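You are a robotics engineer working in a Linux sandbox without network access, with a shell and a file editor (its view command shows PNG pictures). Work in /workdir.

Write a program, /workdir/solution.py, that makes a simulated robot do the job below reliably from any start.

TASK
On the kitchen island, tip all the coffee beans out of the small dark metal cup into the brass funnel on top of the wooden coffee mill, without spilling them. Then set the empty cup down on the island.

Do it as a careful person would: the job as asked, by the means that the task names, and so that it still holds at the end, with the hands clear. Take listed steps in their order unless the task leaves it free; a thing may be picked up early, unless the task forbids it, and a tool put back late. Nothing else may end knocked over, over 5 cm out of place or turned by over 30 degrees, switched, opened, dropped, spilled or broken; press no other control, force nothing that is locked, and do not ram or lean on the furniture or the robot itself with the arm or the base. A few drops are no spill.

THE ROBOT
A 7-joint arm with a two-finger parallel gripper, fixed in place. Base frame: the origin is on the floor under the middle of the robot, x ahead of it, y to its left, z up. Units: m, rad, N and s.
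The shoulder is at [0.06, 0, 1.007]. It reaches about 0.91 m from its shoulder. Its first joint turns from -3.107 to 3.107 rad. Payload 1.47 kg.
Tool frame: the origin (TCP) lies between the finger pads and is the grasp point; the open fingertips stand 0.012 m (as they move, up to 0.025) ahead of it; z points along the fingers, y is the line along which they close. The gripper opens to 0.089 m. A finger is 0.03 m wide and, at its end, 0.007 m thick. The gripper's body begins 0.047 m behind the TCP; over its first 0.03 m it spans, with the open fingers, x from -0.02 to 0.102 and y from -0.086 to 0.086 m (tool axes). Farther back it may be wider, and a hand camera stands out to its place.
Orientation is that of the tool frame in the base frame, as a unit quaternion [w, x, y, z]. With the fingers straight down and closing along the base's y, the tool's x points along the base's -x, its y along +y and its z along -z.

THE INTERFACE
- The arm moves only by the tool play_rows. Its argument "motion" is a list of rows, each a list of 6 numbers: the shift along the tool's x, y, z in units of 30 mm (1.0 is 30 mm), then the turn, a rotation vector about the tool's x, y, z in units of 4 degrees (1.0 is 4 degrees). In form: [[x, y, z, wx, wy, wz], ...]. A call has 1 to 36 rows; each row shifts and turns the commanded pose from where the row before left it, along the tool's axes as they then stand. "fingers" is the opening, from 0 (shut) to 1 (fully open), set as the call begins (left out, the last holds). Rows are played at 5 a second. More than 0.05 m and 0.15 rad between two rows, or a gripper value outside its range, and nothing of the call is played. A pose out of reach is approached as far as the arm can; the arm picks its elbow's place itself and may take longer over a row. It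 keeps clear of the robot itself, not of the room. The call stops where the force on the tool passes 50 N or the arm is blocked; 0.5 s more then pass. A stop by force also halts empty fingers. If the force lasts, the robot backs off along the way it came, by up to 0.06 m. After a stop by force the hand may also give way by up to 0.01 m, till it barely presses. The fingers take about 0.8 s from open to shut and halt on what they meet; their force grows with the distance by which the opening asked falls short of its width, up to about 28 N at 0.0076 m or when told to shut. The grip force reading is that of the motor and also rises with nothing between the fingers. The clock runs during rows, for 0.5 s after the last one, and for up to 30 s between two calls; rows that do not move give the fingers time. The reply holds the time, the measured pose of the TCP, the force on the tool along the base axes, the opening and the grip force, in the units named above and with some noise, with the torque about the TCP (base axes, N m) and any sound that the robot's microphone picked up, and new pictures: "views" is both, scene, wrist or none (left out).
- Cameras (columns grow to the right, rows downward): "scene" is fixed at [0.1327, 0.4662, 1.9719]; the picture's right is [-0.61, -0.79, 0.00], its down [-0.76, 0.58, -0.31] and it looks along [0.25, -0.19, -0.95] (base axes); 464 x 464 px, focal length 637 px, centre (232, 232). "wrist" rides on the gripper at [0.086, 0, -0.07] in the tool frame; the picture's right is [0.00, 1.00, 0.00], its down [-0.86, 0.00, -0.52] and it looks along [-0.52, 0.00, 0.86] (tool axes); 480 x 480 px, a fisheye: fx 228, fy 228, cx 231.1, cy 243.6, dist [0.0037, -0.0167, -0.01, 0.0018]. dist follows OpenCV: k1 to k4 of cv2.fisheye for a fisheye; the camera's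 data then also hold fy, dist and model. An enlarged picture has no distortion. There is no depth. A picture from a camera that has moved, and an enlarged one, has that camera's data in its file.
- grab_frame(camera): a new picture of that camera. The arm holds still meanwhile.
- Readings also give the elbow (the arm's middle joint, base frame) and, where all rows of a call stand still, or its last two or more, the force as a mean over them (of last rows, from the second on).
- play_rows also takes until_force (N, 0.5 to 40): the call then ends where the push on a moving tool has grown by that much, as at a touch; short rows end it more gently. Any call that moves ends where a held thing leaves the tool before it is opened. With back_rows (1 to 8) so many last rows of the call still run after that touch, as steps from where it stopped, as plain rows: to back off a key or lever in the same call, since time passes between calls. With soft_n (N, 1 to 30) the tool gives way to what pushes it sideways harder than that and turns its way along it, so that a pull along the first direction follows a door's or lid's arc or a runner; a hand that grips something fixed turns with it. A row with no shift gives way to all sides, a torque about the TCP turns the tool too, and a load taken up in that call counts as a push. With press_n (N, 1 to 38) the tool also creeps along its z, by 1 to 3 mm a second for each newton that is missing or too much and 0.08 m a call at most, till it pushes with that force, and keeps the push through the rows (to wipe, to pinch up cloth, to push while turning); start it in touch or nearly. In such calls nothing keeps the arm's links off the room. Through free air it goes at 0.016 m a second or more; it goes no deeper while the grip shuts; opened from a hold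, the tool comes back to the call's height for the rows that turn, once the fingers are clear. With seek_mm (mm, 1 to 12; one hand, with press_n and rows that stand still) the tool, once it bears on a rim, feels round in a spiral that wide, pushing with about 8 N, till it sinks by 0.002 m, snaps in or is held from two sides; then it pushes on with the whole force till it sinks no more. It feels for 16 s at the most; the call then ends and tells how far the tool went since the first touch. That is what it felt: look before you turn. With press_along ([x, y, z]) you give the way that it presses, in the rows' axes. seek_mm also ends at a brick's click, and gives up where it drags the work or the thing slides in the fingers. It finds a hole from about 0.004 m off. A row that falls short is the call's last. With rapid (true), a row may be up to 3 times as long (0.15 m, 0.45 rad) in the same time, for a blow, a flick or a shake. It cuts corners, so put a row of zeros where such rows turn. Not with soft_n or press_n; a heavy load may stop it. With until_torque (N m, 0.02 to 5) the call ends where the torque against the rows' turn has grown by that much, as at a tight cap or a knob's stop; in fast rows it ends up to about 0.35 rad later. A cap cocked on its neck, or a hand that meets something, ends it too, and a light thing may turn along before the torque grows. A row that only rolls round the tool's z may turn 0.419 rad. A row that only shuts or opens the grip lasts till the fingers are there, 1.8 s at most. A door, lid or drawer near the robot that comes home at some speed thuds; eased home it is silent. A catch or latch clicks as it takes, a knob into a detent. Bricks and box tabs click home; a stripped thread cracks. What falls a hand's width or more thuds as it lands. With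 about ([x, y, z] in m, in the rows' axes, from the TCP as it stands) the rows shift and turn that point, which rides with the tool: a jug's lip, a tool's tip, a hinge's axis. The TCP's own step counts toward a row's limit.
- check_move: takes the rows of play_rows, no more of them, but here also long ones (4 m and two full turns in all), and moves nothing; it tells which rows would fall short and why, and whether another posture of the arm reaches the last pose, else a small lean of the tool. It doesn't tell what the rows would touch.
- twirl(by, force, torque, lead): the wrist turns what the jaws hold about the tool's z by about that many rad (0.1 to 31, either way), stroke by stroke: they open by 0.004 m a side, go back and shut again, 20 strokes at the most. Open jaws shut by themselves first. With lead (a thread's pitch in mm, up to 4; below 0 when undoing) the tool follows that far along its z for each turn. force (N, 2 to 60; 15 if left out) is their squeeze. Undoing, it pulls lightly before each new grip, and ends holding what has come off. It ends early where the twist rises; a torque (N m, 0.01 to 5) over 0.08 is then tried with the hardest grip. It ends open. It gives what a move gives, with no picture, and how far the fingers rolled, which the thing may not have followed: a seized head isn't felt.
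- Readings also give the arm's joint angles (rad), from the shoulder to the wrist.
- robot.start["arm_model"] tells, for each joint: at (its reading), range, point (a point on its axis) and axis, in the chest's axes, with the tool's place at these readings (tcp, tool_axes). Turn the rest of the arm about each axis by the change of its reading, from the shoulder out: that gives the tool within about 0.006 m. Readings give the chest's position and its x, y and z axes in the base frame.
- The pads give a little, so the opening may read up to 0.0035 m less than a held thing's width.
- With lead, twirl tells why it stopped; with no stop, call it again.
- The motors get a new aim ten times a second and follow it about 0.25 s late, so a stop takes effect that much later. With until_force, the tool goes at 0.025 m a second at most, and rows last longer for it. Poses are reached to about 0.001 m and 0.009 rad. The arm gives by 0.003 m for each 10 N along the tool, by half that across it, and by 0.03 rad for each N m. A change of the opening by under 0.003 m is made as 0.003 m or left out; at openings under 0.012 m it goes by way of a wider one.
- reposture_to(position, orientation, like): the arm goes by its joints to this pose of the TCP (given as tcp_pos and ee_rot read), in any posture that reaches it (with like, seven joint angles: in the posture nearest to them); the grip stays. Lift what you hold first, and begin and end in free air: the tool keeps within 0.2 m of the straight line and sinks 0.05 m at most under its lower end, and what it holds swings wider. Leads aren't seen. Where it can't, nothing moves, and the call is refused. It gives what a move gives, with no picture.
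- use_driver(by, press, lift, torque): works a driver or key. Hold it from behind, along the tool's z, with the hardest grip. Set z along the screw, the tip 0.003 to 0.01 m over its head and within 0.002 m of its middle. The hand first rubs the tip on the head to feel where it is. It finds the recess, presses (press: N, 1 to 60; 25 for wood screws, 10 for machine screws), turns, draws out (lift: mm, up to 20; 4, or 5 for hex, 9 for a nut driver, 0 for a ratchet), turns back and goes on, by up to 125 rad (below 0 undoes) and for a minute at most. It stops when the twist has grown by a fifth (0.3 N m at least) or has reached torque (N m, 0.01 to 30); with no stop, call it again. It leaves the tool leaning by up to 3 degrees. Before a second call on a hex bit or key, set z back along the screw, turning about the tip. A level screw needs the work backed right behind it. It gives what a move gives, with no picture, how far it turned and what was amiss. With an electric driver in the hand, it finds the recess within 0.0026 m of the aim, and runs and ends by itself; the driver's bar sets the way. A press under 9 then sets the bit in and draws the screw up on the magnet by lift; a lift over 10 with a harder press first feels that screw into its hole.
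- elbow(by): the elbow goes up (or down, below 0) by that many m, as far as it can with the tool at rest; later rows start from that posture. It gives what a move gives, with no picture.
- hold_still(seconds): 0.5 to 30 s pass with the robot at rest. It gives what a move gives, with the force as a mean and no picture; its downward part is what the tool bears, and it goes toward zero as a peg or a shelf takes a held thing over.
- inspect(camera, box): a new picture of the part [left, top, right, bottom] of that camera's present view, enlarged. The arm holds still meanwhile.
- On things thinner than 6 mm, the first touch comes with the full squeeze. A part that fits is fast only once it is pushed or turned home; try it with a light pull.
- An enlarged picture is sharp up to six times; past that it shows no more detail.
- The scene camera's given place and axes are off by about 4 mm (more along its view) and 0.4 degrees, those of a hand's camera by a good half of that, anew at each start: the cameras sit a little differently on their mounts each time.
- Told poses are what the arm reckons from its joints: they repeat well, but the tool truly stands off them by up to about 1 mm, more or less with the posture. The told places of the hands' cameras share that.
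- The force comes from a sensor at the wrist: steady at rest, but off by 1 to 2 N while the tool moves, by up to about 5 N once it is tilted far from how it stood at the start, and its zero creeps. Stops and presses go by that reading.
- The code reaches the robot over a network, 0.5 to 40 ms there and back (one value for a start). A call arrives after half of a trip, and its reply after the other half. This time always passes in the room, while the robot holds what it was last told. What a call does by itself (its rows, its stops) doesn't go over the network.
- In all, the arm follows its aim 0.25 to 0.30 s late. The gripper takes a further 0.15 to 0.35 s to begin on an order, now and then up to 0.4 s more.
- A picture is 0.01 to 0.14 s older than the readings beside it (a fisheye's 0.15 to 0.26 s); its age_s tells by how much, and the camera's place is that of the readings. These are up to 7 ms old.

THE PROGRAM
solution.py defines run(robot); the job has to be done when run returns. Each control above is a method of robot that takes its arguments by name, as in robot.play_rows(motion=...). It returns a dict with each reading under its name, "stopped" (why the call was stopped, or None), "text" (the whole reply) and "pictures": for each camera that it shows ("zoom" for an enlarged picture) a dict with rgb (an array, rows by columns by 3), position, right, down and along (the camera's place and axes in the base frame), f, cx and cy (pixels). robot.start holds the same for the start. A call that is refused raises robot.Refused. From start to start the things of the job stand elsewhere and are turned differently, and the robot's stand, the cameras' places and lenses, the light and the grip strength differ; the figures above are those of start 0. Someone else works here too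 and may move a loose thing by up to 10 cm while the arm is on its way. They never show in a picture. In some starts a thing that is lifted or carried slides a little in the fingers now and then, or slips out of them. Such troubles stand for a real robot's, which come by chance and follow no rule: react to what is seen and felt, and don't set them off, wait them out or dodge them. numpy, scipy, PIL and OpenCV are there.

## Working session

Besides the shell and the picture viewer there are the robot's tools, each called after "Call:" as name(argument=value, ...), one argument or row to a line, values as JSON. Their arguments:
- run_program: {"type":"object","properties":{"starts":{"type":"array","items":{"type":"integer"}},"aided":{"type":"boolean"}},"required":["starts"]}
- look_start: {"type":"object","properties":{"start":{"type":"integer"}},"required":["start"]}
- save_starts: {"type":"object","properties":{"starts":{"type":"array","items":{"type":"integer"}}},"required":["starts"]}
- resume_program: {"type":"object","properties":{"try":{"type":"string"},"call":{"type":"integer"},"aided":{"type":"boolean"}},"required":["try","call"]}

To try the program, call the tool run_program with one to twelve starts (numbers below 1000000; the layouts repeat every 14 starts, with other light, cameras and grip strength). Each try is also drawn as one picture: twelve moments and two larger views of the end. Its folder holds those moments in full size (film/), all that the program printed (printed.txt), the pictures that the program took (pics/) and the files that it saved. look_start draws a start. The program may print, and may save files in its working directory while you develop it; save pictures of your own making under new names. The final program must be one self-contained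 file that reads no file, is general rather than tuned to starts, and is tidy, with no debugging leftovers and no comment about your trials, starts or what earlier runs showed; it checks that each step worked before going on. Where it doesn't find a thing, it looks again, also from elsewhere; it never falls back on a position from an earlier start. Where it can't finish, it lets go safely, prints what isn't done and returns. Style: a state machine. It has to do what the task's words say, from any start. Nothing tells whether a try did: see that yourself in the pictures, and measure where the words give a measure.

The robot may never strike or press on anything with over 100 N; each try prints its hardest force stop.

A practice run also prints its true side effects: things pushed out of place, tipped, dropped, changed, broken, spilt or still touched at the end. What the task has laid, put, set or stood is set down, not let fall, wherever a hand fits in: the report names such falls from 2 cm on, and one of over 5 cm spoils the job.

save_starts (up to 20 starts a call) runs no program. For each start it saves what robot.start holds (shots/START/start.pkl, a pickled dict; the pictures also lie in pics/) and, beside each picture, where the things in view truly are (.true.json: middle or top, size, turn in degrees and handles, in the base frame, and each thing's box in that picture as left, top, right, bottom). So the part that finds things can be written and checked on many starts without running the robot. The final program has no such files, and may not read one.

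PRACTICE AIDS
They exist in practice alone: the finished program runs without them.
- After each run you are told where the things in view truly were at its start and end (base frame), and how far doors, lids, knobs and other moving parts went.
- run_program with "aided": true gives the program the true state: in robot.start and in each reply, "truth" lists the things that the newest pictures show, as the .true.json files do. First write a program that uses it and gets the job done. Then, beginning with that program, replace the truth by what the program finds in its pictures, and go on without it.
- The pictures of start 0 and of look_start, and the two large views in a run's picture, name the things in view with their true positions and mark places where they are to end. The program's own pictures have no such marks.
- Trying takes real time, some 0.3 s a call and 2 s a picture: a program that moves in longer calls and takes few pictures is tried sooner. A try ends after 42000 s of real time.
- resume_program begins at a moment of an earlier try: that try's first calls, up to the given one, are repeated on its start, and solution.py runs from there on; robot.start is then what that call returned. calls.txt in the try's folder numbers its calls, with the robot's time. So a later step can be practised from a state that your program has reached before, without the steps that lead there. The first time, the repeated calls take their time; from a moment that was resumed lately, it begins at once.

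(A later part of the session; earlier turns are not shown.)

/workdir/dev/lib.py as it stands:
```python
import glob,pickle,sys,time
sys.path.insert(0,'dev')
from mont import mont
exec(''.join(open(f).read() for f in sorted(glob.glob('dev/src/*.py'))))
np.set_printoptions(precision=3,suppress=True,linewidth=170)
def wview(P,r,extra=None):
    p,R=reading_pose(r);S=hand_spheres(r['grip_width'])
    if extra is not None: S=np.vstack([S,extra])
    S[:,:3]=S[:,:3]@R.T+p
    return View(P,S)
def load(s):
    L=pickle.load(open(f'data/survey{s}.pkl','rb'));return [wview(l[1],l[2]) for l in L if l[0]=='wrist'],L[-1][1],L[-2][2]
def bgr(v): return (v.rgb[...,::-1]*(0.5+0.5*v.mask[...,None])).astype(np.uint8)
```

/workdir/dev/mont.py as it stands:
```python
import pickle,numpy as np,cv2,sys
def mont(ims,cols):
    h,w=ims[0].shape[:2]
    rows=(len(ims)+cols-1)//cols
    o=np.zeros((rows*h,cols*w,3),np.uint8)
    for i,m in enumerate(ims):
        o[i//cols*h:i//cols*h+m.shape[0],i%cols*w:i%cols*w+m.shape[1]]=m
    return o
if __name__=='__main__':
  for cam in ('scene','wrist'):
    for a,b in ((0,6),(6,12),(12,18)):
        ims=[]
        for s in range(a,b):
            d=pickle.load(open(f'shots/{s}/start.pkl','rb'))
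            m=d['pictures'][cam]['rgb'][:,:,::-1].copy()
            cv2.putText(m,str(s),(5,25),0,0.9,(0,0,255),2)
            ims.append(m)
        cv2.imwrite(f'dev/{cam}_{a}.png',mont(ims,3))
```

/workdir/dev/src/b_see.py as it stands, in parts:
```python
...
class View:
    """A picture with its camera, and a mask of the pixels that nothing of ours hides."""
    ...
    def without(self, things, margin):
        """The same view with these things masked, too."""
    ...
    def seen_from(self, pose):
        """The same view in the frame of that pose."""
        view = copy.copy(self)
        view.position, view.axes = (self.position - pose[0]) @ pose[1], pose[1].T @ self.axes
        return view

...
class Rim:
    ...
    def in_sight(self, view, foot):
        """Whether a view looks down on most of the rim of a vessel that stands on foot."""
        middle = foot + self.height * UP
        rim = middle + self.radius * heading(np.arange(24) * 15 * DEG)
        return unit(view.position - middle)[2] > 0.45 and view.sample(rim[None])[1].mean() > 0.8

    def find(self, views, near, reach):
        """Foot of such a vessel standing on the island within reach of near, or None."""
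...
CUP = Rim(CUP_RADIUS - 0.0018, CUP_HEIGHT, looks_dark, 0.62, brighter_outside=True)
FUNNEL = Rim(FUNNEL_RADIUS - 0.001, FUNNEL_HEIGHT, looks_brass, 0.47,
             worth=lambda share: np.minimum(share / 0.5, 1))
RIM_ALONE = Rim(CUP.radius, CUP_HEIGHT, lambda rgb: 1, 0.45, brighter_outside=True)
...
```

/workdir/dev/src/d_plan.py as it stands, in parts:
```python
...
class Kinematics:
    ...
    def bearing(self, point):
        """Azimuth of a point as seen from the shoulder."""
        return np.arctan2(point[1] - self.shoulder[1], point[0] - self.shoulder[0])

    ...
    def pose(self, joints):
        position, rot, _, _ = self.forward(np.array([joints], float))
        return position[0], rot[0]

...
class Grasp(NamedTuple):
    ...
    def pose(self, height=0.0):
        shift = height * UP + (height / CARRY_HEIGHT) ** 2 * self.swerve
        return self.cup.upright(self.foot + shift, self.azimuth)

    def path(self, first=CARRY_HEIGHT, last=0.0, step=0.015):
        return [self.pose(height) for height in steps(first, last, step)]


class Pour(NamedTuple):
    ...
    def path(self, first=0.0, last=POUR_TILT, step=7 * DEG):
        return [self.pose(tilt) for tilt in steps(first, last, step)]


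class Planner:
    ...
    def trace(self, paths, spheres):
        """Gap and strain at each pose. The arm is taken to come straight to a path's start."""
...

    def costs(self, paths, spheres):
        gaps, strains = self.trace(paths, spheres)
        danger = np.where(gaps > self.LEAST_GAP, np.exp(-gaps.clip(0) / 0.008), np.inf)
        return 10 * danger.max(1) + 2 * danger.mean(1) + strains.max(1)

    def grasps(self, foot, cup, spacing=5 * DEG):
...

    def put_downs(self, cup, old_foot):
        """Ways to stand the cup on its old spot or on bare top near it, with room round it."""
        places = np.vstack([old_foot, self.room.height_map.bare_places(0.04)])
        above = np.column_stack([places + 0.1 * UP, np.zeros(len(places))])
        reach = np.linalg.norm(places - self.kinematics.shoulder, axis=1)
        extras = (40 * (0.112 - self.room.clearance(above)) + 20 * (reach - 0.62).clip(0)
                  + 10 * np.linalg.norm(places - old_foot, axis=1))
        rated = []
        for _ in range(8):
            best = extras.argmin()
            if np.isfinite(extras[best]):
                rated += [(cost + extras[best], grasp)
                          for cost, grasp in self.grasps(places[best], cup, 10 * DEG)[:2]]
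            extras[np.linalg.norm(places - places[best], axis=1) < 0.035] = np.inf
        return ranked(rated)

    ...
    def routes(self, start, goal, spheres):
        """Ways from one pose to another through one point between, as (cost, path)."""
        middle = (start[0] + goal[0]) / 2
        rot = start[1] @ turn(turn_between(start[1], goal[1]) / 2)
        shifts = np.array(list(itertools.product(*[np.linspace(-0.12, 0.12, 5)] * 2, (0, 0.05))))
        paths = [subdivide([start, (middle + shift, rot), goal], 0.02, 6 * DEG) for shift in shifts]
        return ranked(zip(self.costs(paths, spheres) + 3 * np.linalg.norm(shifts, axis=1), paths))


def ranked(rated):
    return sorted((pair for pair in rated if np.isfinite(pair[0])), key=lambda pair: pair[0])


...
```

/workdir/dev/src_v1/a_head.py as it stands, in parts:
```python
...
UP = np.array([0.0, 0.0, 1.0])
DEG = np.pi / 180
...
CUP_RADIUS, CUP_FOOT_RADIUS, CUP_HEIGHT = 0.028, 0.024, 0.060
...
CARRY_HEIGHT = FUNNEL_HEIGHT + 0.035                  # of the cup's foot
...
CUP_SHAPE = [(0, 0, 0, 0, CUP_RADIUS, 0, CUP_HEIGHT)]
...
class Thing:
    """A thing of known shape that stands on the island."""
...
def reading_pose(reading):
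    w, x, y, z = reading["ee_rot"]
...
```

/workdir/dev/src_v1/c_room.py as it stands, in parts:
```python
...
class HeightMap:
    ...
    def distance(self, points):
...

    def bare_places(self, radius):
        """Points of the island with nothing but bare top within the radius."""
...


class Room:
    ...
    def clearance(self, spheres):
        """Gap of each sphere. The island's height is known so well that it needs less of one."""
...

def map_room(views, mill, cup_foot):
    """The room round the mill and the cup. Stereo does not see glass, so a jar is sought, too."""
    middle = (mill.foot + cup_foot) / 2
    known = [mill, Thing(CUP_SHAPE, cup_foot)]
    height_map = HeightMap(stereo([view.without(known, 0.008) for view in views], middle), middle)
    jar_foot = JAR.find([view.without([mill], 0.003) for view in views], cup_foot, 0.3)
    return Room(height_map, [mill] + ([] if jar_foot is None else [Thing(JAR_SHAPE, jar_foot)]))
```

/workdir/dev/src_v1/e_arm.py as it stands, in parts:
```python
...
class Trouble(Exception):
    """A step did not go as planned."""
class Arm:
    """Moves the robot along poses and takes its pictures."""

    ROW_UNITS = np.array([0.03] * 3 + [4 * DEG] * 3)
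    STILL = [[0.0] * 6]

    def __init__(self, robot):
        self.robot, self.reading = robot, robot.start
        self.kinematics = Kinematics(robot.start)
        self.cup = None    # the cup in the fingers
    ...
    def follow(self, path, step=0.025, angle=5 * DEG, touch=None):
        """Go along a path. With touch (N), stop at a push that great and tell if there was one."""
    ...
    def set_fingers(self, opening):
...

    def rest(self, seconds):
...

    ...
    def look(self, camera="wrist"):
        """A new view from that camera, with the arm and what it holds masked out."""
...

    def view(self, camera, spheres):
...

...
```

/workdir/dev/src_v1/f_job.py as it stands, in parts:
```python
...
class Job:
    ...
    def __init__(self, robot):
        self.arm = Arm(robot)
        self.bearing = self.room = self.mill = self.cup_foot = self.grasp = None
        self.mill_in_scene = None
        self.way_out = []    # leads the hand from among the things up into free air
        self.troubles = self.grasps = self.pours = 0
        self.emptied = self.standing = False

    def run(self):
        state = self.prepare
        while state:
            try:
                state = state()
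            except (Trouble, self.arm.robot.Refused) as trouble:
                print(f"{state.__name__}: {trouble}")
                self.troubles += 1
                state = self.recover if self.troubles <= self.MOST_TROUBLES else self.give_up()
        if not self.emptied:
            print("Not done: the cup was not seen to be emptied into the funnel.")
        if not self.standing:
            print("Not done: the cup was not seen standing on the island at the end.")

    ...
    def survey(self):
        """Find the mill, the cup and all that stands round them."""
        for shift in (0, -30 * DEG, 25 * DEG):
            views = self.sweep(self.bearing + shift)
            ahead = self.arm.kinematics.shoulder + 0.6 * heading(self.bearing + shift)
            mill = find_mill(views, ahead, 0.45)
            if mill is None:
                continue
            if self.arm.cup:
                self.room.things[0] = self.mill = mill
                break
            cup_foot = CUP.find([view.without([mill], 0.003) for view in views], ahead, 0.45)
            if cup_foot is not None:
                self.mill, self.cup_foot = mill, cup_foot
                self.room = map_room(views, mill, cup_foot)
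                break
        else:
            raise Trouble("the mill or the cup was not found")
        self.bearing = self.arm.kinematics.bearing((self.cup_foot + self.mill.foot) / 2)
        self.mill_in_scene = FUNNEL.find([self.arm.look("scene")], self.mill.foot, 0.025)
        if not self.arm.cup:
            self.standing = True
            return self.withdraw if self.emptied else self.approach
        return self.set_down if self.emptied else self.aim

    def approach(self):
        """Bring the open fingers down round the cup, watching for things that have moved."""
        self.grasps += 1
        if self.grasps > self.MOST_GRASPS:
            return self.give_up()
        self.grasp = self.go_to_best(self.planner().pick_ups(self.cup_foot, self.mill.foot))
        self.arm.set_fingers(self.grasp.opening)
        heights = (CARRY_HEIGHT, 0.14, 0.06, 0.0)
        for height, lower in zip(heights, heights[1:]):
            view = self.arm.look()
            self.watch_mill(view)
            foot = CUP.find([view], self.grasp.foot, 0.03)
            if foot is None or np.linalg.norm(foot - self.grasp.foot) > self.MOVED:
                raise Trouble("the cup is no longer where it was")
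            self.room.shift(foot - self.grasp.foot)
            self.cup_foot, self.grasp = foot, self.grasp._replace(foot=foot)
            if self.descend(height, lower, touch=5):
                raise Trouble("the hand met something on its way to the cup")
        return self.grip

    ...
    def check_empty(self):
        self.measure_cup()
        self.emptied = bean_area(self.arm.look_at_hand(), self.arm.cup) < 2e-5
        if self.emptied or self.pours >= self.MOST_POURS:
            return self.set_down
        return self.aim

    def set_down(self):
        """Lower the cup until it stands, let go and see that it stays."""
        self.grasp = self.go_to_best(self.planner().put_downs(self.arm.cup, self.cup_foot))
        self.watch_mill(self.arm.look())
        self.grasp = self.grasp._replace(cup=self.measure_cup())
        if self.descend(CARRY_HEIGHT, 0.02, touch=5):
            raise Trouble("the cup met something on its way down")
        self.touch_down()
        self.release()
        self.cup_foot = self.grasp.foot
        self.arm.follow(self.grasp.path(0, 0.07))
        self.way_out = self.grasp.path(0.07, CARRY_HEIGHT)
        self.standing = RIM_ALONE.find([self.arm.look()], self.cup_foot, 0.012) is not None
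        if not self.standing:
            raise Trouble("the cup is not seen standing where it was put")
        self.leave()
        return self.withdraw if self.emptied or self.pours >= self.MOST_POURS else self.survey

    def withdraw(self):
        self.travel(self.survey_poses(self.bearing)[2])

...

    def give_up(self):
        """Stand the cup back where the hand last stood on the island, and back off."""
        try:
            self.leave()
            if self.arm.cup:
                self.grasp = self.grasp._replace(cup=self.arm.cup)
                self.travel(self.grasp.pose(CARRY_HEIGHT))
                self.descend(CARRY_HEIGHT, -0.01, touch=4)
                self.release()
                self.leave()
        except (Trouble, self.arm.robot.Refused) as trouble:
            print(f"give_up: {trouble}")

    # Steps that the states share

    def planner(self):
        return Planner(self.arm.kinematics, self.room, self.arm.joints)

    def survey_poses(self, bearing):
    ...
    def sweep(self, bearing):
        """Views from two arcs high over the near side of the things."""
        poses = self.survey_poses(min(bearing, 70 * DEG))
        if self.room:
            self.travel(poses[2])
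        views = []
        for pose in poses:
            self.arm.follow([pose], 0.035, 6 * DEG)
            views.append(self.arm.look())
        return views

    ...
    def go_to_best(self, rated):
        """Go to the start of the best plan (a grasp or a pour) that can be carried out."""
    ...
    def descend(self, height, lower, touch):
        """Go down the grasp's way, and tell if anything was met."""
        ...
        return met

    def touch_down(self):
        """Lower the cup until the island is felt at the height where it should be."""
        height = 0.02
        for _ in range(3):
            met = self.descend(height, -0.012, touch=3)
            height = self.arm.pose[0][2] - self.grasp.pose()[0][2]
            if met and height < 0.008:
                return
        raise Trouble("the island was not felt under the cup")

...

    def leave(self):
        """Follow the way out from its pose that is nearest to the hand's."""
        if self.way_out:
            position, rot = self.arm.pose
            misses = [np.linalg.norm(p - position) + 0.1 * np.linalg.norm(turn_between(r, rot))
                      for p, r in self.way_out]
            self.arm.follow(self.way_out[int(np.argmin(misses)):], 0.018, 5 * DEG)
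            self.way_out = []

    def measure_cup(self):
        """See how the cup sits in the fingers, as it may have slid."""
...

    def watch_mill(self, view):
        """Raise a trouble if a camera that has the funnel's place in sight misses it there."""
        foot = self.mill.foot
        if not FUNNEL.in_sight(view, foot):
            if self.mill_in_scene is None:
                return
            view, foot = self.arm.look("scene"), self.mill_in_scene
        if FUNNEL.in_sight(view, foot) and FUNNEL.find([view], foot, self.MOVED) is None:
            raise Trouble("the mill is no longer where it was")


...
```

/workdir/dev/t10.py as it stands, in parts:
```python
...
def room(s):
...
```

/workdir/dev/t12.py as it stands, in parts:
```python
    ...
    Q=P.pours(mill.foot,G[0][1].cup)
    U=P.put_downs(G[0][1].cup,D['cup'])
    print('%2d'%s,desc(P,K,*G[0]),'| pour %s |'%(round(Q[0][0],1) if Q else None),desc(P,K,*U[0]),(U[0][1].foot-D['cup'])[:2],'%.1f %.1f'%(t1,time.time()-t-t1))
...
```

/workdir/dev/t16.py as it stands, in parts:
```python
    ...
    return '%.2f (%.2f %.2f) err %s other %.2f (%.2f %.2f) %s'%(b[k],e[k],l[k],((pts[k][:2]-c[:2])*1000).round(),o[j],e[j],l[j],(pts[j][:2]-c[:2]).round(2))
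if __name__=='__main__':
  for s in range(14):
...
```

View /workdir/dev/m.png

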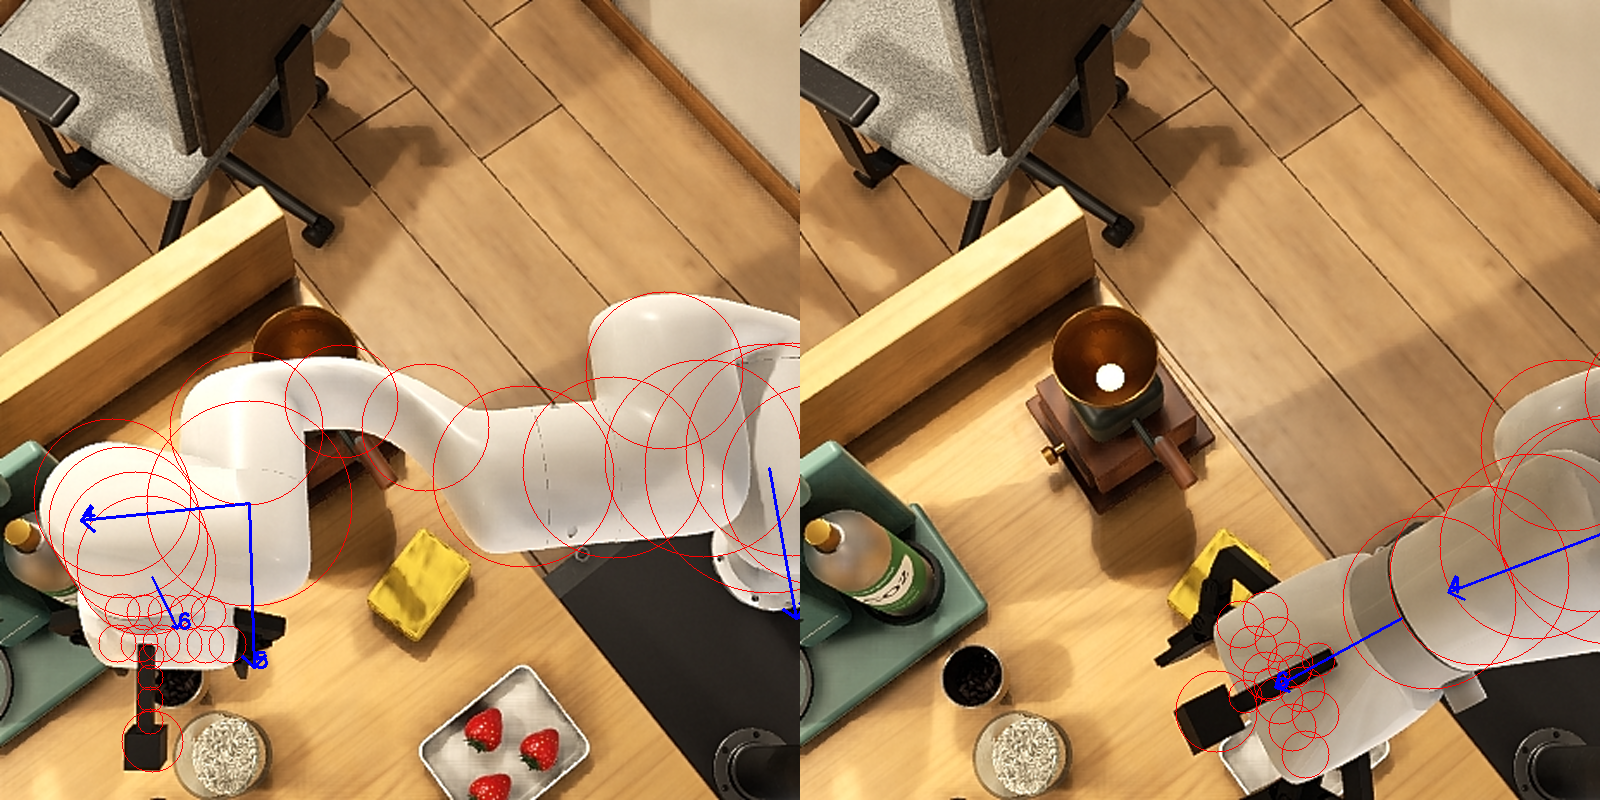

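```bash
cd /workdir && python3 - <<'EOF'
def sub(f,a,b,n=1):
    s=open(f).read(); assert s.count(a)>=1,(f,a); open(f,'w').write(s.replace(a,b,n))
C='dev/src/c_room.py'
sub(C,'''def map_room(views, mill, cup_foot):
    """The room round the mill and the cup. Stereo does not see glass, so a jar is sought, too."""
    middle = (mill.foot + cup_foot) / 2
    known = [mill, Thing(CUP_SHAPE, cup_foot)]
''','''def map_room(views, mill, cup_foot, cup_held):
    """The room round the mill and the cup. Stereo does not see glass, so a jar is sought, too."""
    middle = (mill.foot + cup_foot) / 2
    known = [mill] if cup_held else [mill, Thing(CUP_SHAPE, cup_foot)]
''')
D='dev/src/d_plan.py'
sub(D,'''    def costs(self, paths, spheres):
        gaps, strains = self.trace(paths, spheres)
        danger = np.where(gaps > self.LEAST_GAP, np.exp(-gaps.clip(0) / 0.008), np.inf)
        return 10 * danger.max(1) + 2 * danger.mean(1) + strains.max(1)
''','''    def costs(self, paths, spheres, least_gap=LEAST_GAP, most_strain=np.inf):
        gaps, strains = self.trace(paths, spheres)
        danger = np.where(gaps > least_gap, np.exp(-gaps.clip(-0.05) / 0.008), np.inf)
        return 10 * danger.max(1) + 2 * danger.mean(1) + np.minimum(strains.max(1), most_strain)
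''')
sub(D,'''    def put_downs(self, cup, old_foot):
        """Ways to stand the cup on its old spot or on bare top near it, with room round it."""
        places = np.vstack([old_foot, self.room.height_map.bare_places(0.04)])
        above = np.column_stack([places + 0.1 * UP, np.zeros(len(places))])
        reach = np.linalg.norm(places - self.kinematics.shoulder, axis=1)
        extras = (40 * (0.112 - self.room.clearance(above)) + 20 * (reach - 0.62).clip(0)
                  + 10 * np.linalg.norm(places - old_foot, axis=1))
''','''    def put_downs(self, cup, old_foot, blocked):
        """Ways to stand the cup on its old spot or on bare top near it, with room round it."""
        places = np.vstack([old_foot, self.room.height_map.bare_places(0.04)])
        above = np.column_stack([places + 0.1 * UP, np.zeros(len(places))])
        reach = np.linalg.norm(places - self.kinematics.shoulder, axis=1)
        extras = (40 * (0.112 - self.room.clearance(above)) + 20 * (reach - 0.62).clip(0)
                  + 10 * np.linalg.norm(places - old_foot, axis=1))
        extras[self.room.height_map.distance(places + 0.01 * UP) < CUP_RADIUS] = np.inf
        for foot in blocked:
            extras[np.linalg.norm(places - foot, axis=1) < 2 * CUP_RADIUS] = np.inf
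''')
sub(D,'''        """Ways from one pose to another through one point between, as (cost, path)."""
''','''        """Ways from one pose to another through one point between, as (cost, path).

        The arm may have to leave a tight spot or an awkward posture, so these only weigh heavily.
        """
        least_gap = min(self.trace([[start]], spheres)[0].min() - 0.002, self.LEAST_GAP)
''')
sub(D,'''        return ranked(zip(self.costs(paths, spheres) + 3 * np.linalg.norm(shifts, axis=1), paths))
''','''        costs = self.costs(paths, spheres, least_gap, most_strain=50)
        return ranked(zip(costs + 3 * np.linalg.norm(shifts, axis=1), paths))
''')
F='dev/src/f_job.py'
sub(F,'''        self.bearing = self.room = self.mill = self.cup_foot = self.grasp = None
        self.mill_in_scene = None
''','''        self.bearing = self.room = self.mill = self.cup_foot = None
        self.grasp = self.tipping = None
        self.mill_in_scene = None    # the mill's foot by the scene camera
        self.mill_missed = None      # the mill's foot when a camera last missed it there
        self.blocked = []            # spots where the cup could not be stood
''')
sub(F,"else self.give_up()","else self.give_up")
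sub(F,'''            if mill is None:
                continue
            if self.arm.cup:
                self.room.things[0] = self.mill = mill
                break
            cup_foot = CUP.find([view.without([mill], 0.003) for view in views], ahead, 0.45)
            if cup_foot is not None:
                self.mill, self.cup_foot = mill, cup_foot
                self.room = map_room(views, mill, cup_foot)
                break
        else:
            raise Trouble("the mill or the cup was not found")
        self.bearing = self.arm.kinematics.bearing((self.cup_foot + self.mill.foot) / 2)
        self.mill_in_scene = FUNNEL.find([self.arm.look("scene")], self.mill.foot, 0.025)
        if not self.arm.cup:
            self.standing = True
            return self.withdraw if self.emptied else self.approach
        return self.set_down if self.emptied else self.aim
''','''            if mill is None:
                continue
            cup_foot = self.cup_foot if self.arm.cup else (RIM_ALONE if self.pours else CUP).find(
                [view.without([mill], 0.003) for view in views], ahead, 0.45)
            if cup_foot is not None:
                break
        else:
            print("survey: the mill or the cup was not found")
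            return self.give_up
        self.mill, self.cup_foot, self.standing = mill, cup_foot, not self.arm.cup
        self.room = map_room(views, mill, cup_foot, cup_held=bool(self.arm.cup))
        self.bearing = self.arm.kinematics.bearing((cup_foot + mill.foot) / 2)
        self.mill_in_scene = FUNNEL.find([self.arm.look("scene")], mill.foot, 0.025)
        if self.done_pouring():
            return self.set_down if self.arm.cup else self.withdraw
        return self.aim if self.arm.cup else self.approach
''')
sub(F,"            return self.give_up()\n","            return self.give_up\n")
sub(F,'''        if self.emptied or self.pours >= self.MOST_POURS:
            return self.set_down
        return self.aim
''','''        return self.set_down if self.done_pouring() else self.aim
''')
s=open(F).read()
a=s.index('    def set_down(self):'); b=s.index('    def withdraw(self):')
s=s[:a]+'''    def set_down(self):
        self.carry_to_free_spot()
        self.watch_mill(self.arm.look())
        self.grasp = self.grasp._replace(cup=self.measure_cup())
        self.stand_cup()
        return self.withdraw if self.done_pouring() else self.survey

'''+s[b:]
a=s.index('    def give_up(self):'); b=s.index('    def planner(self):')
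s=s[:a]+'''    def give_up(self):
        """Get into free air, having stood the cup on the island if it is still held."""
        for _ in range(3):
            try:
                self.back_off()
                if self.arm.cup:
                    self.carry_to_free_spot()
                    self.stand_cup()
                break
            except (Trouble, self.arm.robot.Refused) as trouble:
                print(f"give_up: {trouble}")

    # Steps that the states share

    def done_pouring(self):
        return self.emptied or self.pours >= self.MOST_POURS

'''+s[b:]
s=s.replace('''        if not self.arm.cup:
            self.arm.set_fingers(self.grasp.opening if self.grasp else 0.089)
        self.leave()
        return self.survey
''','''        self.back_off()
        return self.survey
''')
s=s.replace("min(bearing, 70 * DEG)","min(bearing, 65 * DEG)")
a=s.index('    def touch_down(self):'); b=s.index('    def leave(self):')
s=s[:a]+'''    def carry_to_free_spot(self):
        spots = self.planner().put_downs(self.arm.cup, self.cup_foot, self.blocked)
        self.grasp = self.go_to_best(spots)

    def stand_cup(self):
        """Lower the cup until it stands, let go and see that it stays."""
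        if self.descend(CARRY_HEIGHT, 0.02, touch=5) or not self.touch_down():
            self.blocked.append(self.grasp.foot)
            raise Trouble("the cup did not come down on the island's top")
        self.arm.cup, self.cup_foot = None, self.grasp.foot
        self.arm.set_fingers(self.grasp.opening)
        self.arm.rest(0.5)
        self.arm.follow(self.grasp.path(0, 0.07))
        self.standing = RIM_ALONE.find([self.arm.look()], self.cup_foot, 0.02) is not None
        if not self.standing:
            raise Trouble("the cup is not seen standing where it was put")
        self.leave()

    def touch_down(self):
        """Lower the cup the last bit, and tell if the island is felt where it should be."""
        height = 0.02
        for _ in range(3):
            met = self.descend(height, -0.012, touch=3)
            height = self.arm.pose[0][2] - self.grasp.pose()[0][2]
            if met and height < 0.008:
                return True
        return False

    def back_off(self):
        if not self.arm.cup:
            self.arm.set_fingers(self.grasp.opening if self.grasp else 0.089)
        self.leave()

'''+s[b:]
s=s.replace('''        foot = self.mill.foot
        if not FUNNEL.in_sight(view, foot):
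''','''        foot = self.mill.foot
        if self.mill_missed is not None and np.linalg.norm(foot - self.mill_missed) < self.MOVED:
            return    # a survey has found it there since, so this kind of look misleads
        if not FUNNEL.in_sight(view, foot):
''')
s=s.replace('''            raise Trouble("the mill is no longer where it was")''','''            self.mill_missed = self.mill.foot
            raise Trouble("the mill is no longer where it was")''')
open(F,'w').write(s)
sub('dev/t12.py',"P.put_downs(G[0][1].cup,D['cup'])","P.put_downs(G[0][1].cup,D['cup'],[])")
EOF
sh dev/build.sh debug; python3 dev/t12.py 0 1 2 3 4 5 6 7 8 9 10 11 12 13
```

```text
1250 solution.py
 0 c12.56 e77 h0.051 az +75 op0.086 sw0.1 gap0.012 st0.26 | pour None | c 1.54 e77 h0.051 az  -5 op0.086 sw0.0 gap0.039 st0.00 [-0.005 -0.117] 0.9 1.4
    then c 4.62 e56 h0.040 az -25 op0.086 sw0.0 gap0.025 st0.10
 1 c 7.99 e56 h0.051 az +50 op0.086 sw0.1 gap0.012 st0.25 | pour 4.0 | c 1.04 e56 h0.051 az  +5 op0.086 sw0.0 gap0.044 st0.00 [-0.053 -0.064] 5.8 1.6
 2 c 4.69 e49 h0.040 az -30 op0.086 sw0.0 gap0.025 st0.44 | pour 3.6 | c 1.81 e49 h0.040 az  +5 op0.086 sw0.0 gap0.031 st0.08 [-0.08   0.087] 9.0 1.4
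 3 c 7.90 e49 h0.040 az -25 op0.068 sw0.0 gap0.011 st0.39 | pour 3.7 | c 2.17 e49 h0.040 az  -5 op0.086 sw0.0 gap0.023 st0.01 [-0.071 -0.04 ] 6.2 1.5
 4 c11.38 e42 h0.051 az +25 op0.068 sw0.0 gap0.006 st0.27 | pour 3.8 | c 2.21 e42 h0.051 az  +5 op0.086 sw0.0 gap0.029 st0.07 [-0.009 -0.089] 3.2 1.4
 5 c 4.85 e49 h0.040 az -20 op0.086 sw0.1 gap0.024 st0.24 | pour 3.8 | c 1.77 e49 h0.040 az  +5 op0.086 sw0.0 gap0.033 st0.04 [-0.075 -0.023] 8.3 1.6
 6 c 3.90 e49 h0.040 az  +0 op0.086 sw0.0 gap0.033 st0.00 | pour 3.7 | c 1.88 e49 h0.040 az  +5 op0.086 sw0.0 gap0.026 st0.05 [-0.07  -0.039] 8.7 1.5
 7 c 5.43 e35 h0.051 az  +0 op0.086 sw0.0 gap0.022 st0.00 | pour 3.9 | c 3.22 e35 h0.051 az  -5 op0.086 sw0.1 gap0.040 st0.30 [-0.264 -0.025] 8.8 1.6
 8 c 4.42 e35 h0.040 az  +0 op0.086 sw0.0 gap0.020 st0.00 | pour 3.6 | c 3.63 e35 h0.040 az +35 op0.086 sw0.0 gap0.030 st1.26 [0.119 0.007] 8.8 1.6
 9 c 4.01 e49 h0.040 az -10 op0.086 sw0.0 gap0.028 st0.02 | pour 3.7 | c 1.28 e49 h0.040 az -15 op0.086 sw0.0 gap0.030 st0.06 [0. 0.] 9.4 1.6
10 c 4.27 e49 h0.040 az +15 op0.086 sw0.0 gap0.029 st0.24 | pour 3.7 | c 1.57 e49 h0.040 az +15 op0.086 sw0.0 gap0.029 st0.24 [0. 0.] 8.7 1.4
11 c14.21 e70 h0.062 az -25 op0.086 sw0.1 gap0.007 st0.09 | pour None | c 2.95 e70 h0.062 az  +5 op0.086 sw0.0 gap0.032 st0.00 [-0.118 -0.168] 0.9 1.4
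    then c 4.50 e49 h0.040 az  +0 op0.086 sw0.0 gap0.022 st0.00
12 c 7.50 e56 h0.040 az -10 op0.068 sw0.0 gap0.012 st0.01 | pour 4.1 | c 2.63 e56 h0.040 az +45 op0.086 sw0.0 gap0.026 st0.27 [-0.077 -0.013] 8.0 1.4
13 c 4.21 e49 h0.040 az  -5 op0.086 sw0.0 gap0.030 st0.01 | pour 3.9 | c 1.99 e49 h0.040 az  -5 op0.086 sw0.0 gap0.030 st0.01 [0. 0.] 8.6 1.5
```

Call:
run_program(
  starts=[4,11,0],
  aided=true,
)

```text
start 4: the program ran to its end; ended at 181 s after 73 calls; force stops 0; side effects: none; picture: runs/018_start4/film.png
truly, at the start (base frame, m): bean cup middle [0.363, 0.649, 0.93], turned -98.0 degrees; coffee mill middle [0.524, 0.452, 0.998], turned -168.0 degrees; mill crank middle [0.432, 0.433, 1.053], turned to -0.0 degrees (shut 0.0, open 360.0)
truly, at the end (base frame, m): bean cup middle [0.352, 0.561, 0.93], turned -126.0 degrees; coffee mill middle [0.524, 0.452, 0.998], turned -168.0 degrees; mill crank middle [0.432, 0.433, 1.053], turned to -0.0 degrees (shut 0.0, open 360.0); sponge middle [0.3, 0.45, 0.916]; strawberry middle [0.159, 0.48, 0.919], turned 110.0 degrees; strawberry middle [0.115, 0.45, 0.919], turned 100.0 degrees
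truly, parts that move: mill crank turns from 0 (shut) to 360 (open) degrees: -0 at the start, -0 to -0 on the way, -0 at the end; mill drawer slides from 0 (shut) to 75 (open) mm: 0 at the start, 0 to 0 on the way, 0 at the end; soda maker head slides from 0 (shut) to 131 (open) mm: 0.5 at the start, 0.5 to 0.5 on the way, 0.5 at the end; kitchen scale tare button slides from 0 (shut) to 2 (open) mm: -0 at the start, -0 to -0 on the way, -0 at the end

start 11: the program ran to its end; ended at 279 s after 123 calls; force stops 0; side effects: none; picture: runs/018_start11/film.png
truly, at the start (base frame, m): bean cup middle [0.367, 0.67, 0.93], turned -17.0 degrees; coffee mill middle [0.43, 0.477, 0.998], turned -7.0 degrees; strawberry middle [0.115, 0.4, 0.919], turned 100.0 degrees
truly, at the end (base frame, m): bean cup middle [0.251, 0.501, 0.93], turned 11.0 degrees; coffee mill middle [0.43, 0.477, 0.998], turned -7.0 degrees; sponge middle [0.3, 0.4, 0.916]; mill crank middle [0.523, 0.466, 1.053], turned to -0.0 degrees (shut 0.0, open 360.0); strawberry middle [0.159, 0.43, 0.919], turned 110.0 degrees; strawberry middle [0.115, 0.4, 0.919], turned 100.0 degrees; berry punnet middle [0.135, 0.43, 0.91], turned -90.0 degrees; strawberry middle [0.113, 0.46, 0.919], turned 90.0 degrees; mill drawer middle [0.427, 0.456, 0.931], slid to 0.0 (shut 0.0, open 0.075); soda maker head middle [0.472, 0.717, 1.328], slid to 0.0005 (shut 0.0, open 0.131)
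truly, parts that move: mill crank turns from 0 (shut) to 360 (open) degrees: -0 at the start, -0 to -0 on the way, -0 at the end; mill drawer slides from 0 (shut) to 75 (open) mm: 0 at the start, 0 to 0 on the way, 0 at the end; soda maker head slides from 0 (shut) to 131 (open) mm: 0.5 at the start, 0.5 to 0.5 on the way, 0.5 at the end; kitchen scale tare button slides from 0 (shut) to 2 (open) mm: -0 at the start, -0 to -0 on the way, -0 at the end; egg boiler lid turns from 0 (shut) to 100 (open) degrees: -0 at the start, -0 to -0 on the way, -0 at the end

start 0: the program ran to its end; ended at 1008 s after 424 calls; force stops 0; side effects: bean cup is still touched; picture: runs/018_start0/film.png
truly, at the start (base frame, m): bean cup middle [0.314, 0.579, 0.93], turned -83.0 degrees; coffee mill middle [0.442, 0.328, 0.998], turned 177.0 degrees; mill crank middle [0.348, 0.333, 1.053], turned to -0.0 degrees (shut 0.0, open 360.0)
truly, at the end (base frame, m): bean cup middle [-0.078, 0.694, 0.943], turned -90.0 degrees; coffee mill middle [0.442, 0.328, 0.998], turned 177.0 degrees; kitchen scale middle [0.135, 0.73, 0.909], turned -90.0 degrees; egg middle [0.055, 0.897, 0.924], turned -27.0 degrees; egg middle [0.1, 0.896, 0.924], turned -12.0 degrees; egg dish middle [0.085, 0.925, 0.911], turned -90.0 degrees; egg middle [0.055, 0.958, 0.924], turned -26.0 degrees; strawberry middle [0.063, 0.41, 0.919], turned 90.0 degrees; rice jar middle [0.23, 0.58, 0.955], turned -90.0 degrees; berry punnet middle [0.085, 0.38, 0.91], turned -90.0 degrees; strawberry middle [0.109, 0.38, 0.919], turned 110.0 degrees; strawberry middle [0.065, 0.35, 0.919], turned 100.0 degrees
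truly, parts that move: mill crank turns from 0 (shut) to 360 (open) degrees: -0 at the start, -0 to -0 on the way, -0 at the end; soda maker head slides from 0 (shut) to 131 (open) mm: 0.5 at the start, 0.5 to 0.5 on the way, 0.5 at the end; mill drawer slides from 0 (shut) to 75 (open) mm: 0 at the start, 0 to 0 on the way, 0 at the end; kitchen scale tare button slides from 0 (shut) to 2 (open) mm: -0 at the start, -0 to -0 on the way, -0 at the end
set_down: the cup did not come down on the island's top
set_down: the cup did not come down on the island's top
set_down: the cup did not come down on the island's top
set_down: the cup did not come down on the island's top
set_down: the cup did not come down on the island's top
set_down: the cup did not come down on the island's top
set_down: the cup did not come down on the island's top
set_down: the cup did not come down on the island's top
set_down: the cup did not come down on the island's top
give_up: the cup did not come down on the island's top
give_up: the cup did not come down on the island's top
give_up: the cup did not come down on the island's top
Not done: the cup was not seen standing on the island at the end.
```

```bash
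cd /workdir && grep -vE "find (funnel|jar|cup)" runs/018_start0/debug.txt | cut -c1-220 | head -70; cat > dev/t17.py <<'EOF'
exec(open('dev/lib.py').read())
for d in sys.argv[1:]:
  print(d)
  for _,r,rim,axis,pours in pickle.load(open(d+'/log.pkl','rb')):
    T=[t for t in r.get('truth',[]) if t['name']=='bean cup']
    if not T: print(r['t'],'none');continue
    t=T[0];p,R=reading_pose(r);c=(np.array(t['centre'])-p)@R
    up=R.T@UP
    print('t%6.1f'%r['t'],'true centre',c*1000,'tilt',t['tilt'],'| model centre',(rim-0.03*axis)*1000,'tilt %.0f'%(np.arccos(up@axis)/DEG),'w',r['grip_width'],r['finger_force'])
EOF
python3 dev/t17.py runs/018_start4 runs/018_start11 runs/018_start0
```

```text
== prepare t 0.0 q [ 0.716  0.11  -0.052  0.661  0.007  2.372 -2.475]
== survey t 11.1 q [ 1.169 -0.744  0.017  2.063  0.024  1.037 -0.021]
== approach t 61.3 q [ 1.276 -0.569  0.07   2.049  0.08   0.873 -0.058]
   plan Grasp rank 0 cost 12.55 foot [0.314 0.581 0.9  ] e 77 rim 0.009 az +75 (0.086, array([-0.04 , -0.092, -0.   ])) gap 0.012 strain 0.26
== grip t 86.2 q [ 1.332  0.569 -0.353  1.358  0.436  1.237 -1.576]
== lift t 90.3 q [ 1.332  0.569 -0.354  1.358  0.436  1.239 -1.576]
   held [-0.8  0.   2.5] depth 0.0115
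== aim t 97.1 q [ 1.321  0.279 -0.38   1.105  0.342  1.756 -1.443]
== set_down t 97.1 q [ 1.321  0.279 -0.38   1.105  0.342  1.756 -1.443]
   plan Grasp rank 0 cost 1.74 foot [0.311 0.462 0.9  ] e 77 rim 0.011 az -5 (0.086, array([0., 0., 0.])) gap 0.037 strain 0.01
   held [-1.6  0.   2.5] depth 0.014
   follow dq 0.05 pred [ 1.377  0.069 -0.301  2.133 -0.001  0.717  0.093] got [ 1.372  0.049 -0.293  2.103 -0.01   0.766  0.103] stopped in row 4: the force on the tool changed by as much as was asked; the commanded pose
   find rim 1 fish [0.3103, 0.46] score 0.96
== survey t 127.3 q [ 1.316  0.021 -0.237  1.48  -0.017  1.414  0.096]
== approach t 177.7 q [ 1.559 -0.571 -0.119  2.042 -0.138  0.885  0.101]
   plan Grasp rank 0 cost 4.86 foot [0.311 0.462 0.9  ] e 56 rim 0.020 az -20 (0.086, array([0., 0., 0.])) gap 0.019 strain 0.06
== grip t 205.1 q [ 1.11  -0.051 -0.03   2.386 -0.702  0.312  0.967]
== lift t 208.9 q [ 1.11  -0.051 -0.03   2.386 -0.702  0.314  0.967]
   held [-0.8  0.   2.5] depth 0.0225
== aim t 215.2 q [ 1.265 -0.241 -0.094  1.932 -0.33   0.927  0.567]
   plan Pour rank 0 cost 4.02 foot [0.441 0.324 0.9  ] e 56 rim 0.022 az -60 (np.float64(0.5585053606381855), 0.0) gap 0.011 strain 0.68
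== pour t 221.3 q [ 1.    -0.25  -0.047  1.89  -0.592  1.36   1.382]
   held [-0.8  0.   1. ] depth 0.0235
   held [-0.8  0.   2.5] depth 0.026
== check_empty t 263.9 q [ 1.014 -0.244 -0.047  1.892 -0.597  1.36   1.401]
   held [0.8 0.  1. ] depth 0.027
   beans mm2 74
== aim t 265.6 q [ 1.016 -0.244 -0.049  1.892 -0.597  1.36   1.4  ]
   plan Pour rank 0 cost 4.32 foot [0.44  0.328 0.9  ] e 56 rim 0.027 az +24 (np.float64(-0.7853981633974483), 0.0) gap 0.009 strain 0.86
== pour t 273.7 q [ 1.513 -0.527 -0.632  2.114 -0.188  0.892 -0.199]
   held [-0.  0. -2.] depth 0.025
   held [ 0.8  0.  -3.5] depth 0.0215
== check_empty t 317.6 q [ 1.501 -0.529 -0.62   2.108 -0.19   0.897 -0.202]
   held [ 2.4  0.  -3.5] depth 0.018
   beans mm2 0
== set_down t 319.4 q [ 1.501 -0.529 -0.62   2.108 -0.19   0.897 -0.202]
   plan Grasp rank 0 cost 1.46 foot [0.309 0.46  0.9  ] e 56 rim 0.018 az -25 (0.086, array([0., 0., 0.])) gap 0.020 strain 0.10
   held [3.2 0.  2.5] depth 0.0205
== recover t 338.2 q [ 1.208 -0.002 -0.122  2.353 -0.806  0.342  1.152]
== survey t 342.4 q [ 1.351 -0.206 -0.15   1.881 -0.4    0.988  0.698]
== set_down t 394.5 q [ 1.691 -0.449 -0.253  1.819 -0.194  1.171  0.143]
   plan Grasp rank 0 cost 1.62 foot [0.206 0.444 0.9  ] e 56 rim 0.020 az -15 (0.086, array([0., 0., 0.])) gap 0.033 strain 0.04
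   held [-1.6  0.  -3.5] depth 0.017
== recover t 412.3 q [ 1.328 -0.206 -0.108  2.59  -0.688  0.225  0.857]
== survey t 416.5 q [ 1.531 -0.435 -0.154  2.089 -0.353  0.949  0.517]
== set_down t 467.4 q [ 1.723 -0.454 -0.272  1.82  -0.213  1.171  0.155]
   plan Grasp rank 0 cost 2.93 foot [0.247 0.484 0.9  ] e 56 rim 0.017 az +5 (0.086, array([0., 0., 0.])) gap 0.030 strain 0.07
   held [ 0.8  0.  -0.5] depth 0.0165
== recover t 486.4 q [ 1.77  -0.051 -0.557  2.471  0.173  0.122 -0.253]
== survey t 490.6 q [ 1.728 -0.302 -0.466  1.957 -0.14   0.869  0.014]
== set_down t 542.1 q [ 1.752 -0.452 -0.297  1.81  -0.215  1.182  0.154]
   plan Grasp rank 0 cost 3.79 foot [-0.054  0.444  0.9  ] e 56 rim 0.016 az +15 (0.086, array([0., 0., 0.])) gap 0.037 strain 0.03
   held [-1.6  0.   4. ] depth 0.0205
== recover t 562.1 q [ 2.293 -0.265 -0.483  2.665  0.25   0.148 -0.536]
== survey t 566.3 q [ 2.098 -0.489 -0.271  2.135  0.031  0.902 -0.274]
== set_down t 621.8 q [ 1.737 -0.454 -0.283  1.813 -0.211  1.18   0.152]
   plan Grasp rank 0 cost 4.57 foot [-0.074  0.504  0.9  ] e 56 rim 0.020 az -15 (0.086, array([0., 0., 0.])) gap 0.027 strain 0.03
   held [ 0.8  0.  -3.5] depth 0.017
== recover t 641.8 q [ 1.682 -0.031  0.126  2.412 -0.639  0.222  0.829]
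== survey t 646.0 q [ 1.855 -0.241  0.03   1.934 -0.215  0.894  0.408]
== set_down t 698.3 q [ 1.819 -0.469 -0.335  1.82  -0.257  1.18   0.178]
   plan Grasp rank 0 cost 4.51 foot [0.366 0.484 0.9  ] e 56 rim 0.017 az -45 (0.086, array([0., 0., 0.])) gap 0.012 strain 0.19
   held [0.  0.  2.5] depth 0.0195
== recover t 719.3 q [ 1.515  0.211 -0.419  2.063 -0.677  0.613  1.408]
== survey t 723.4 q [ 1.48   0.051 -0.321  1.578 -0.487  1.183  1.054]
== set_down t 773.5 q [ 1.941 -0.487 -0.412  1.812 -0.325  1.199  0.229]
   plan Grasp rank 0 cost 5.65 foot [-0.074  0.564  0.9  ] e 56 rim 0.019 az +35 (0.086, array([0., 0., 0.])) gap 0.024 strain 0.29
   held [-0.   0.  -3.5] depth 0.016
== recover t 794.0 q [ 2.334  0.213 -0.625  2.084  0.955  0.593 -1.403]
   follow dq 0.12 pred [ 2.373  0.03  -0.715  1.616  0.468  1.09  -0.884] got [ 2.257  0.038 -0.6    1.607  0.469  1.096 -0.887] None [-1.8, -0.8, -1.3] [-0.0767, 0.5677, 1.1737]
runs/018_start4
t  94.5 true centre [-13.145   1.038  17.457] tilt 0 | model centre [-13.777   0.     15.849] tilt 0 w 0.0552 23.0
t 112.4 true centre [-13.567  -0.022  17.21 ] tilt 39 | model centre [-11.533  -0.     14.487] tilt 40 w 0.0552 23.1
t 118.1 true centre [-12.92   -0.186  17.504] tilt 61 | model centre [-11.481  -0.     13.207] tilt 62 w 0.0552 23.0
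t 147.7 true centre [-12.911  -1.048  16.734] tilt 4 | model centre [-10.825  -0.     12.453] tilt 0 w 0.0548 22.3
t 148.6 true centre [-12.859  -1.171  16.779] tilt 4 | model centre [-12.741  -0.     13.437] tilt 0 w 0.0548 21.9
t 157.6 true centre [-13.19   -0.282  16.897] tilt 4 | model centre [-12.741  -0.     13.437] tilt 0 w 0.0548 21.5
runs/018_start11
t  91.1 true centre [-11.745   0.682  29.998] tilt 0 | model centre [-10.945  -0.     30.07 ] tilt 0 w 0.0543 27.6
t  96.1 true centre [-12.004  -0.175  29.145] tilt 0 | model centre [-7.321  0.    27.132] tilt 0 w 0.0543 27.8
t 204.3 true centre [-7.7   -0.589  6.025] tilt 1 | model centre [-6.561  0.     7.547] tilt 0 w 0.0552 26.9
t 215.0 true centre [-8.164  0.259  6.107] tilt 41 | model centre [-3.936  0.     4.528] tilt 40 w 0.0555 26.9
t 220.7 true centre [-7.816  0.17   5.833] tilt 62 | model centre [-2.677  0.     4.298] tilt 62 w 0.0555 26.6
t 250.2 true centre [-8.247 -0.107  5.947] tilt 1 | model centre [-4.592  0.     5.283] tilt 0 w 0.0555 27.0
t 251.2 true centre [-8.247 -0.107  5.947] tilt 1 | model centre [-3.936  0.     4.528] tilt 0 w 0.0555 26.5
t 256.1 true centre [-7.361  0.178  6.32 ] tilt 1 | model centre [-3.936  0.     4.528] tilt 0 w 0.0555 26.7
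runs/018_start0
t  97.1 true centre [-3.865 -0.833 20.672] tilt 1 | model centre [-4.724  0.    20.462] tilt 1 w 0.0548 28.2
t 107.8 true centre [-4.409  0.058 20.945] tilt 0 | model centre [-3.382  0.    18.206] tilt 0 w 0.0548 27.6
t 215.2 true centre [-4.153  0.162  9.983] tilt 1 | model centre [-5.592  0.     8.29 ] tilt 0 w 0.0545 27.5
t 229.3 true centre [-1.95   0.838  9.168] tilt 41 | model centre [-3.531  0.     6.665] tilt 40 w 0.054 25.9
t 235.1 true centre [-3.456  0.304  8.877] tilt 63 | model centre [-2.308  0.     6.283] tilt 62 w 0.054 26.3
t 264.6 true centre [1.789 0.747 8.074] tilt 4 | model centre [-0.247  0.     4.658] tilt 0 w 0.054 25.9
t 265.6 true centre [1.789 0.747 8.074] tilt 4 | model centre [-0.351  0.     3.382] tilt 0 w 0.054 24.9
t 281.7 true centre [4.963 0.276 2.005] tilt 38 | model centre [-0.351  0.     3.382] tilt 40 w 0.0527 22.9
t 287.5 true centre [4.872 0.413 2.249] tilt 59 | model centre [-1.47  0.    5.04] tilt 62 w 0.0527 23.4
t 318.4 true centre [ 7.192  0.712 -1.416] tilt 7 | model centre [-4.09   0.     7.494] tilt 0 w 0.0525 27.4
t 319.4 true centre [ 7.192  0.712 -1.416] tilt 7 | model centre [-8.037  0.     9.054] tilt 0 w 0.0525 27.2
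t 324.8 true centre [10.001  0.466 -7.351] tilt 9 | model centre [-8.037  0.     9.054] tilt 0 w 0.0515 24.7
t 399.1 true centre [14.78   0.56  -8.859] tilt 11 | model centre [-9.292  0.     5.192] tilt 0 w 0.0512 23.1
t 473.0 true centre [16.199  0.16  -8.76 ] tilt 13 | model centre [-9.922  0.     8.988] tilt 0 w 0.0508 23.3
t 548.9 true centre [14.608  0.192 -8.903] tilt 12 | model centre [-10.865   0.      8.955] tilt 0 w 0.0508 23.3
t 628.5 true centre [14.833  0.614 -8.209] tilt 11 | model centre [-7.302  0.     6.534] tilt 0 w 0.0508 23.4
t 706.1 true centre [15.605  0.78  -9.145] tilt 12 | model centre [-9.922  0.     8.988] tilt 0 w 0.0508 22.7
t 780.6 true centre [14.661  0.701 -8.77 ] tilt 12 | model centre [-8.524  0.     6.915] tilt 0 w 0.0508 23.1
t 852.1 true centre [15.246  0.332 -9.255] tilt 12 | model centre [-10.482   0.      9.817] tilt 0 w 0.0508 23.1
t 923.4 true centre [14.81   0.38  -8.716] tilt 11 | model centre [-8.245  0.     6.501] tilt 0 w 0.0508 23.2
```

View /workdir/runs/018_start0/film.png

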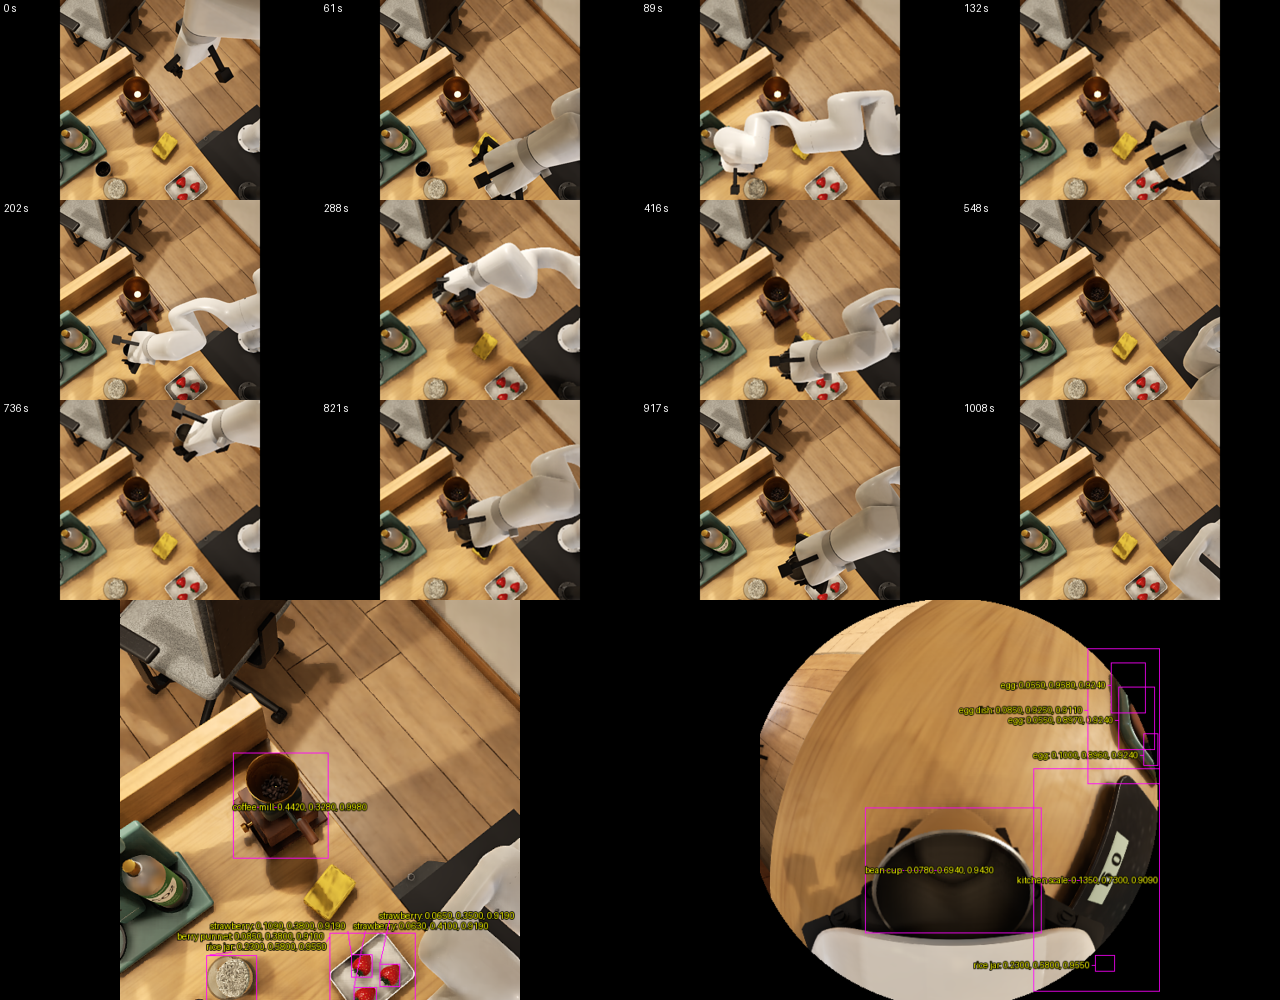

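```bash
cd /workdir && cat > dev/t18.py <<'EOF'
exec(open('dev/lib.py').read())
def hand_data(dirs):
    out=[]
    for d in dirs:
        for _,r,rim,axis,pours in pickle.load(open(d+'/log.pkl','rb')):
            T=[t for t in r.get('truth',[]) if t['name']=='bean cup']
            p,R=reading_pose(r)
            out.append(dict(run=d,r=r,rim=rim,axis=axis,pours=pours,view=View(r['pictures']['wrist']).seen_from((p,R)),
                centre=(np.array(T[0]['centre'])-p)@R if T else None,tilt=T[0]['tilt'] if T else None,up=R.T@UP))
    return out
if __name__=='__main__':
    H=hand_data(['runs/018_start4','runs/018_start11','runs/018_start0'])
    ims=[]
    for i in (0,2,3,6,8,10,11,14,16,18,19,21,23,25,26,27):
        h=H[i]; im=h['view'].rgb[200:460,110:370,::-1]; im=(255*(im/255)**0.7).astype(np.uint8)
        im=cv2.resize(im,(440,440),interpolation=cv2.INTER_CUBIC); cv2.putText(im,'%d t%.0f'%(i,h['r']['t']),(5,20),0,0.6,(0,0,255),2); ims.append(im)
    cv2.imwrite('dev/m.png',mont(ims,4))
EOF
python3 dev/t18.py
```

```text
(no output)
```

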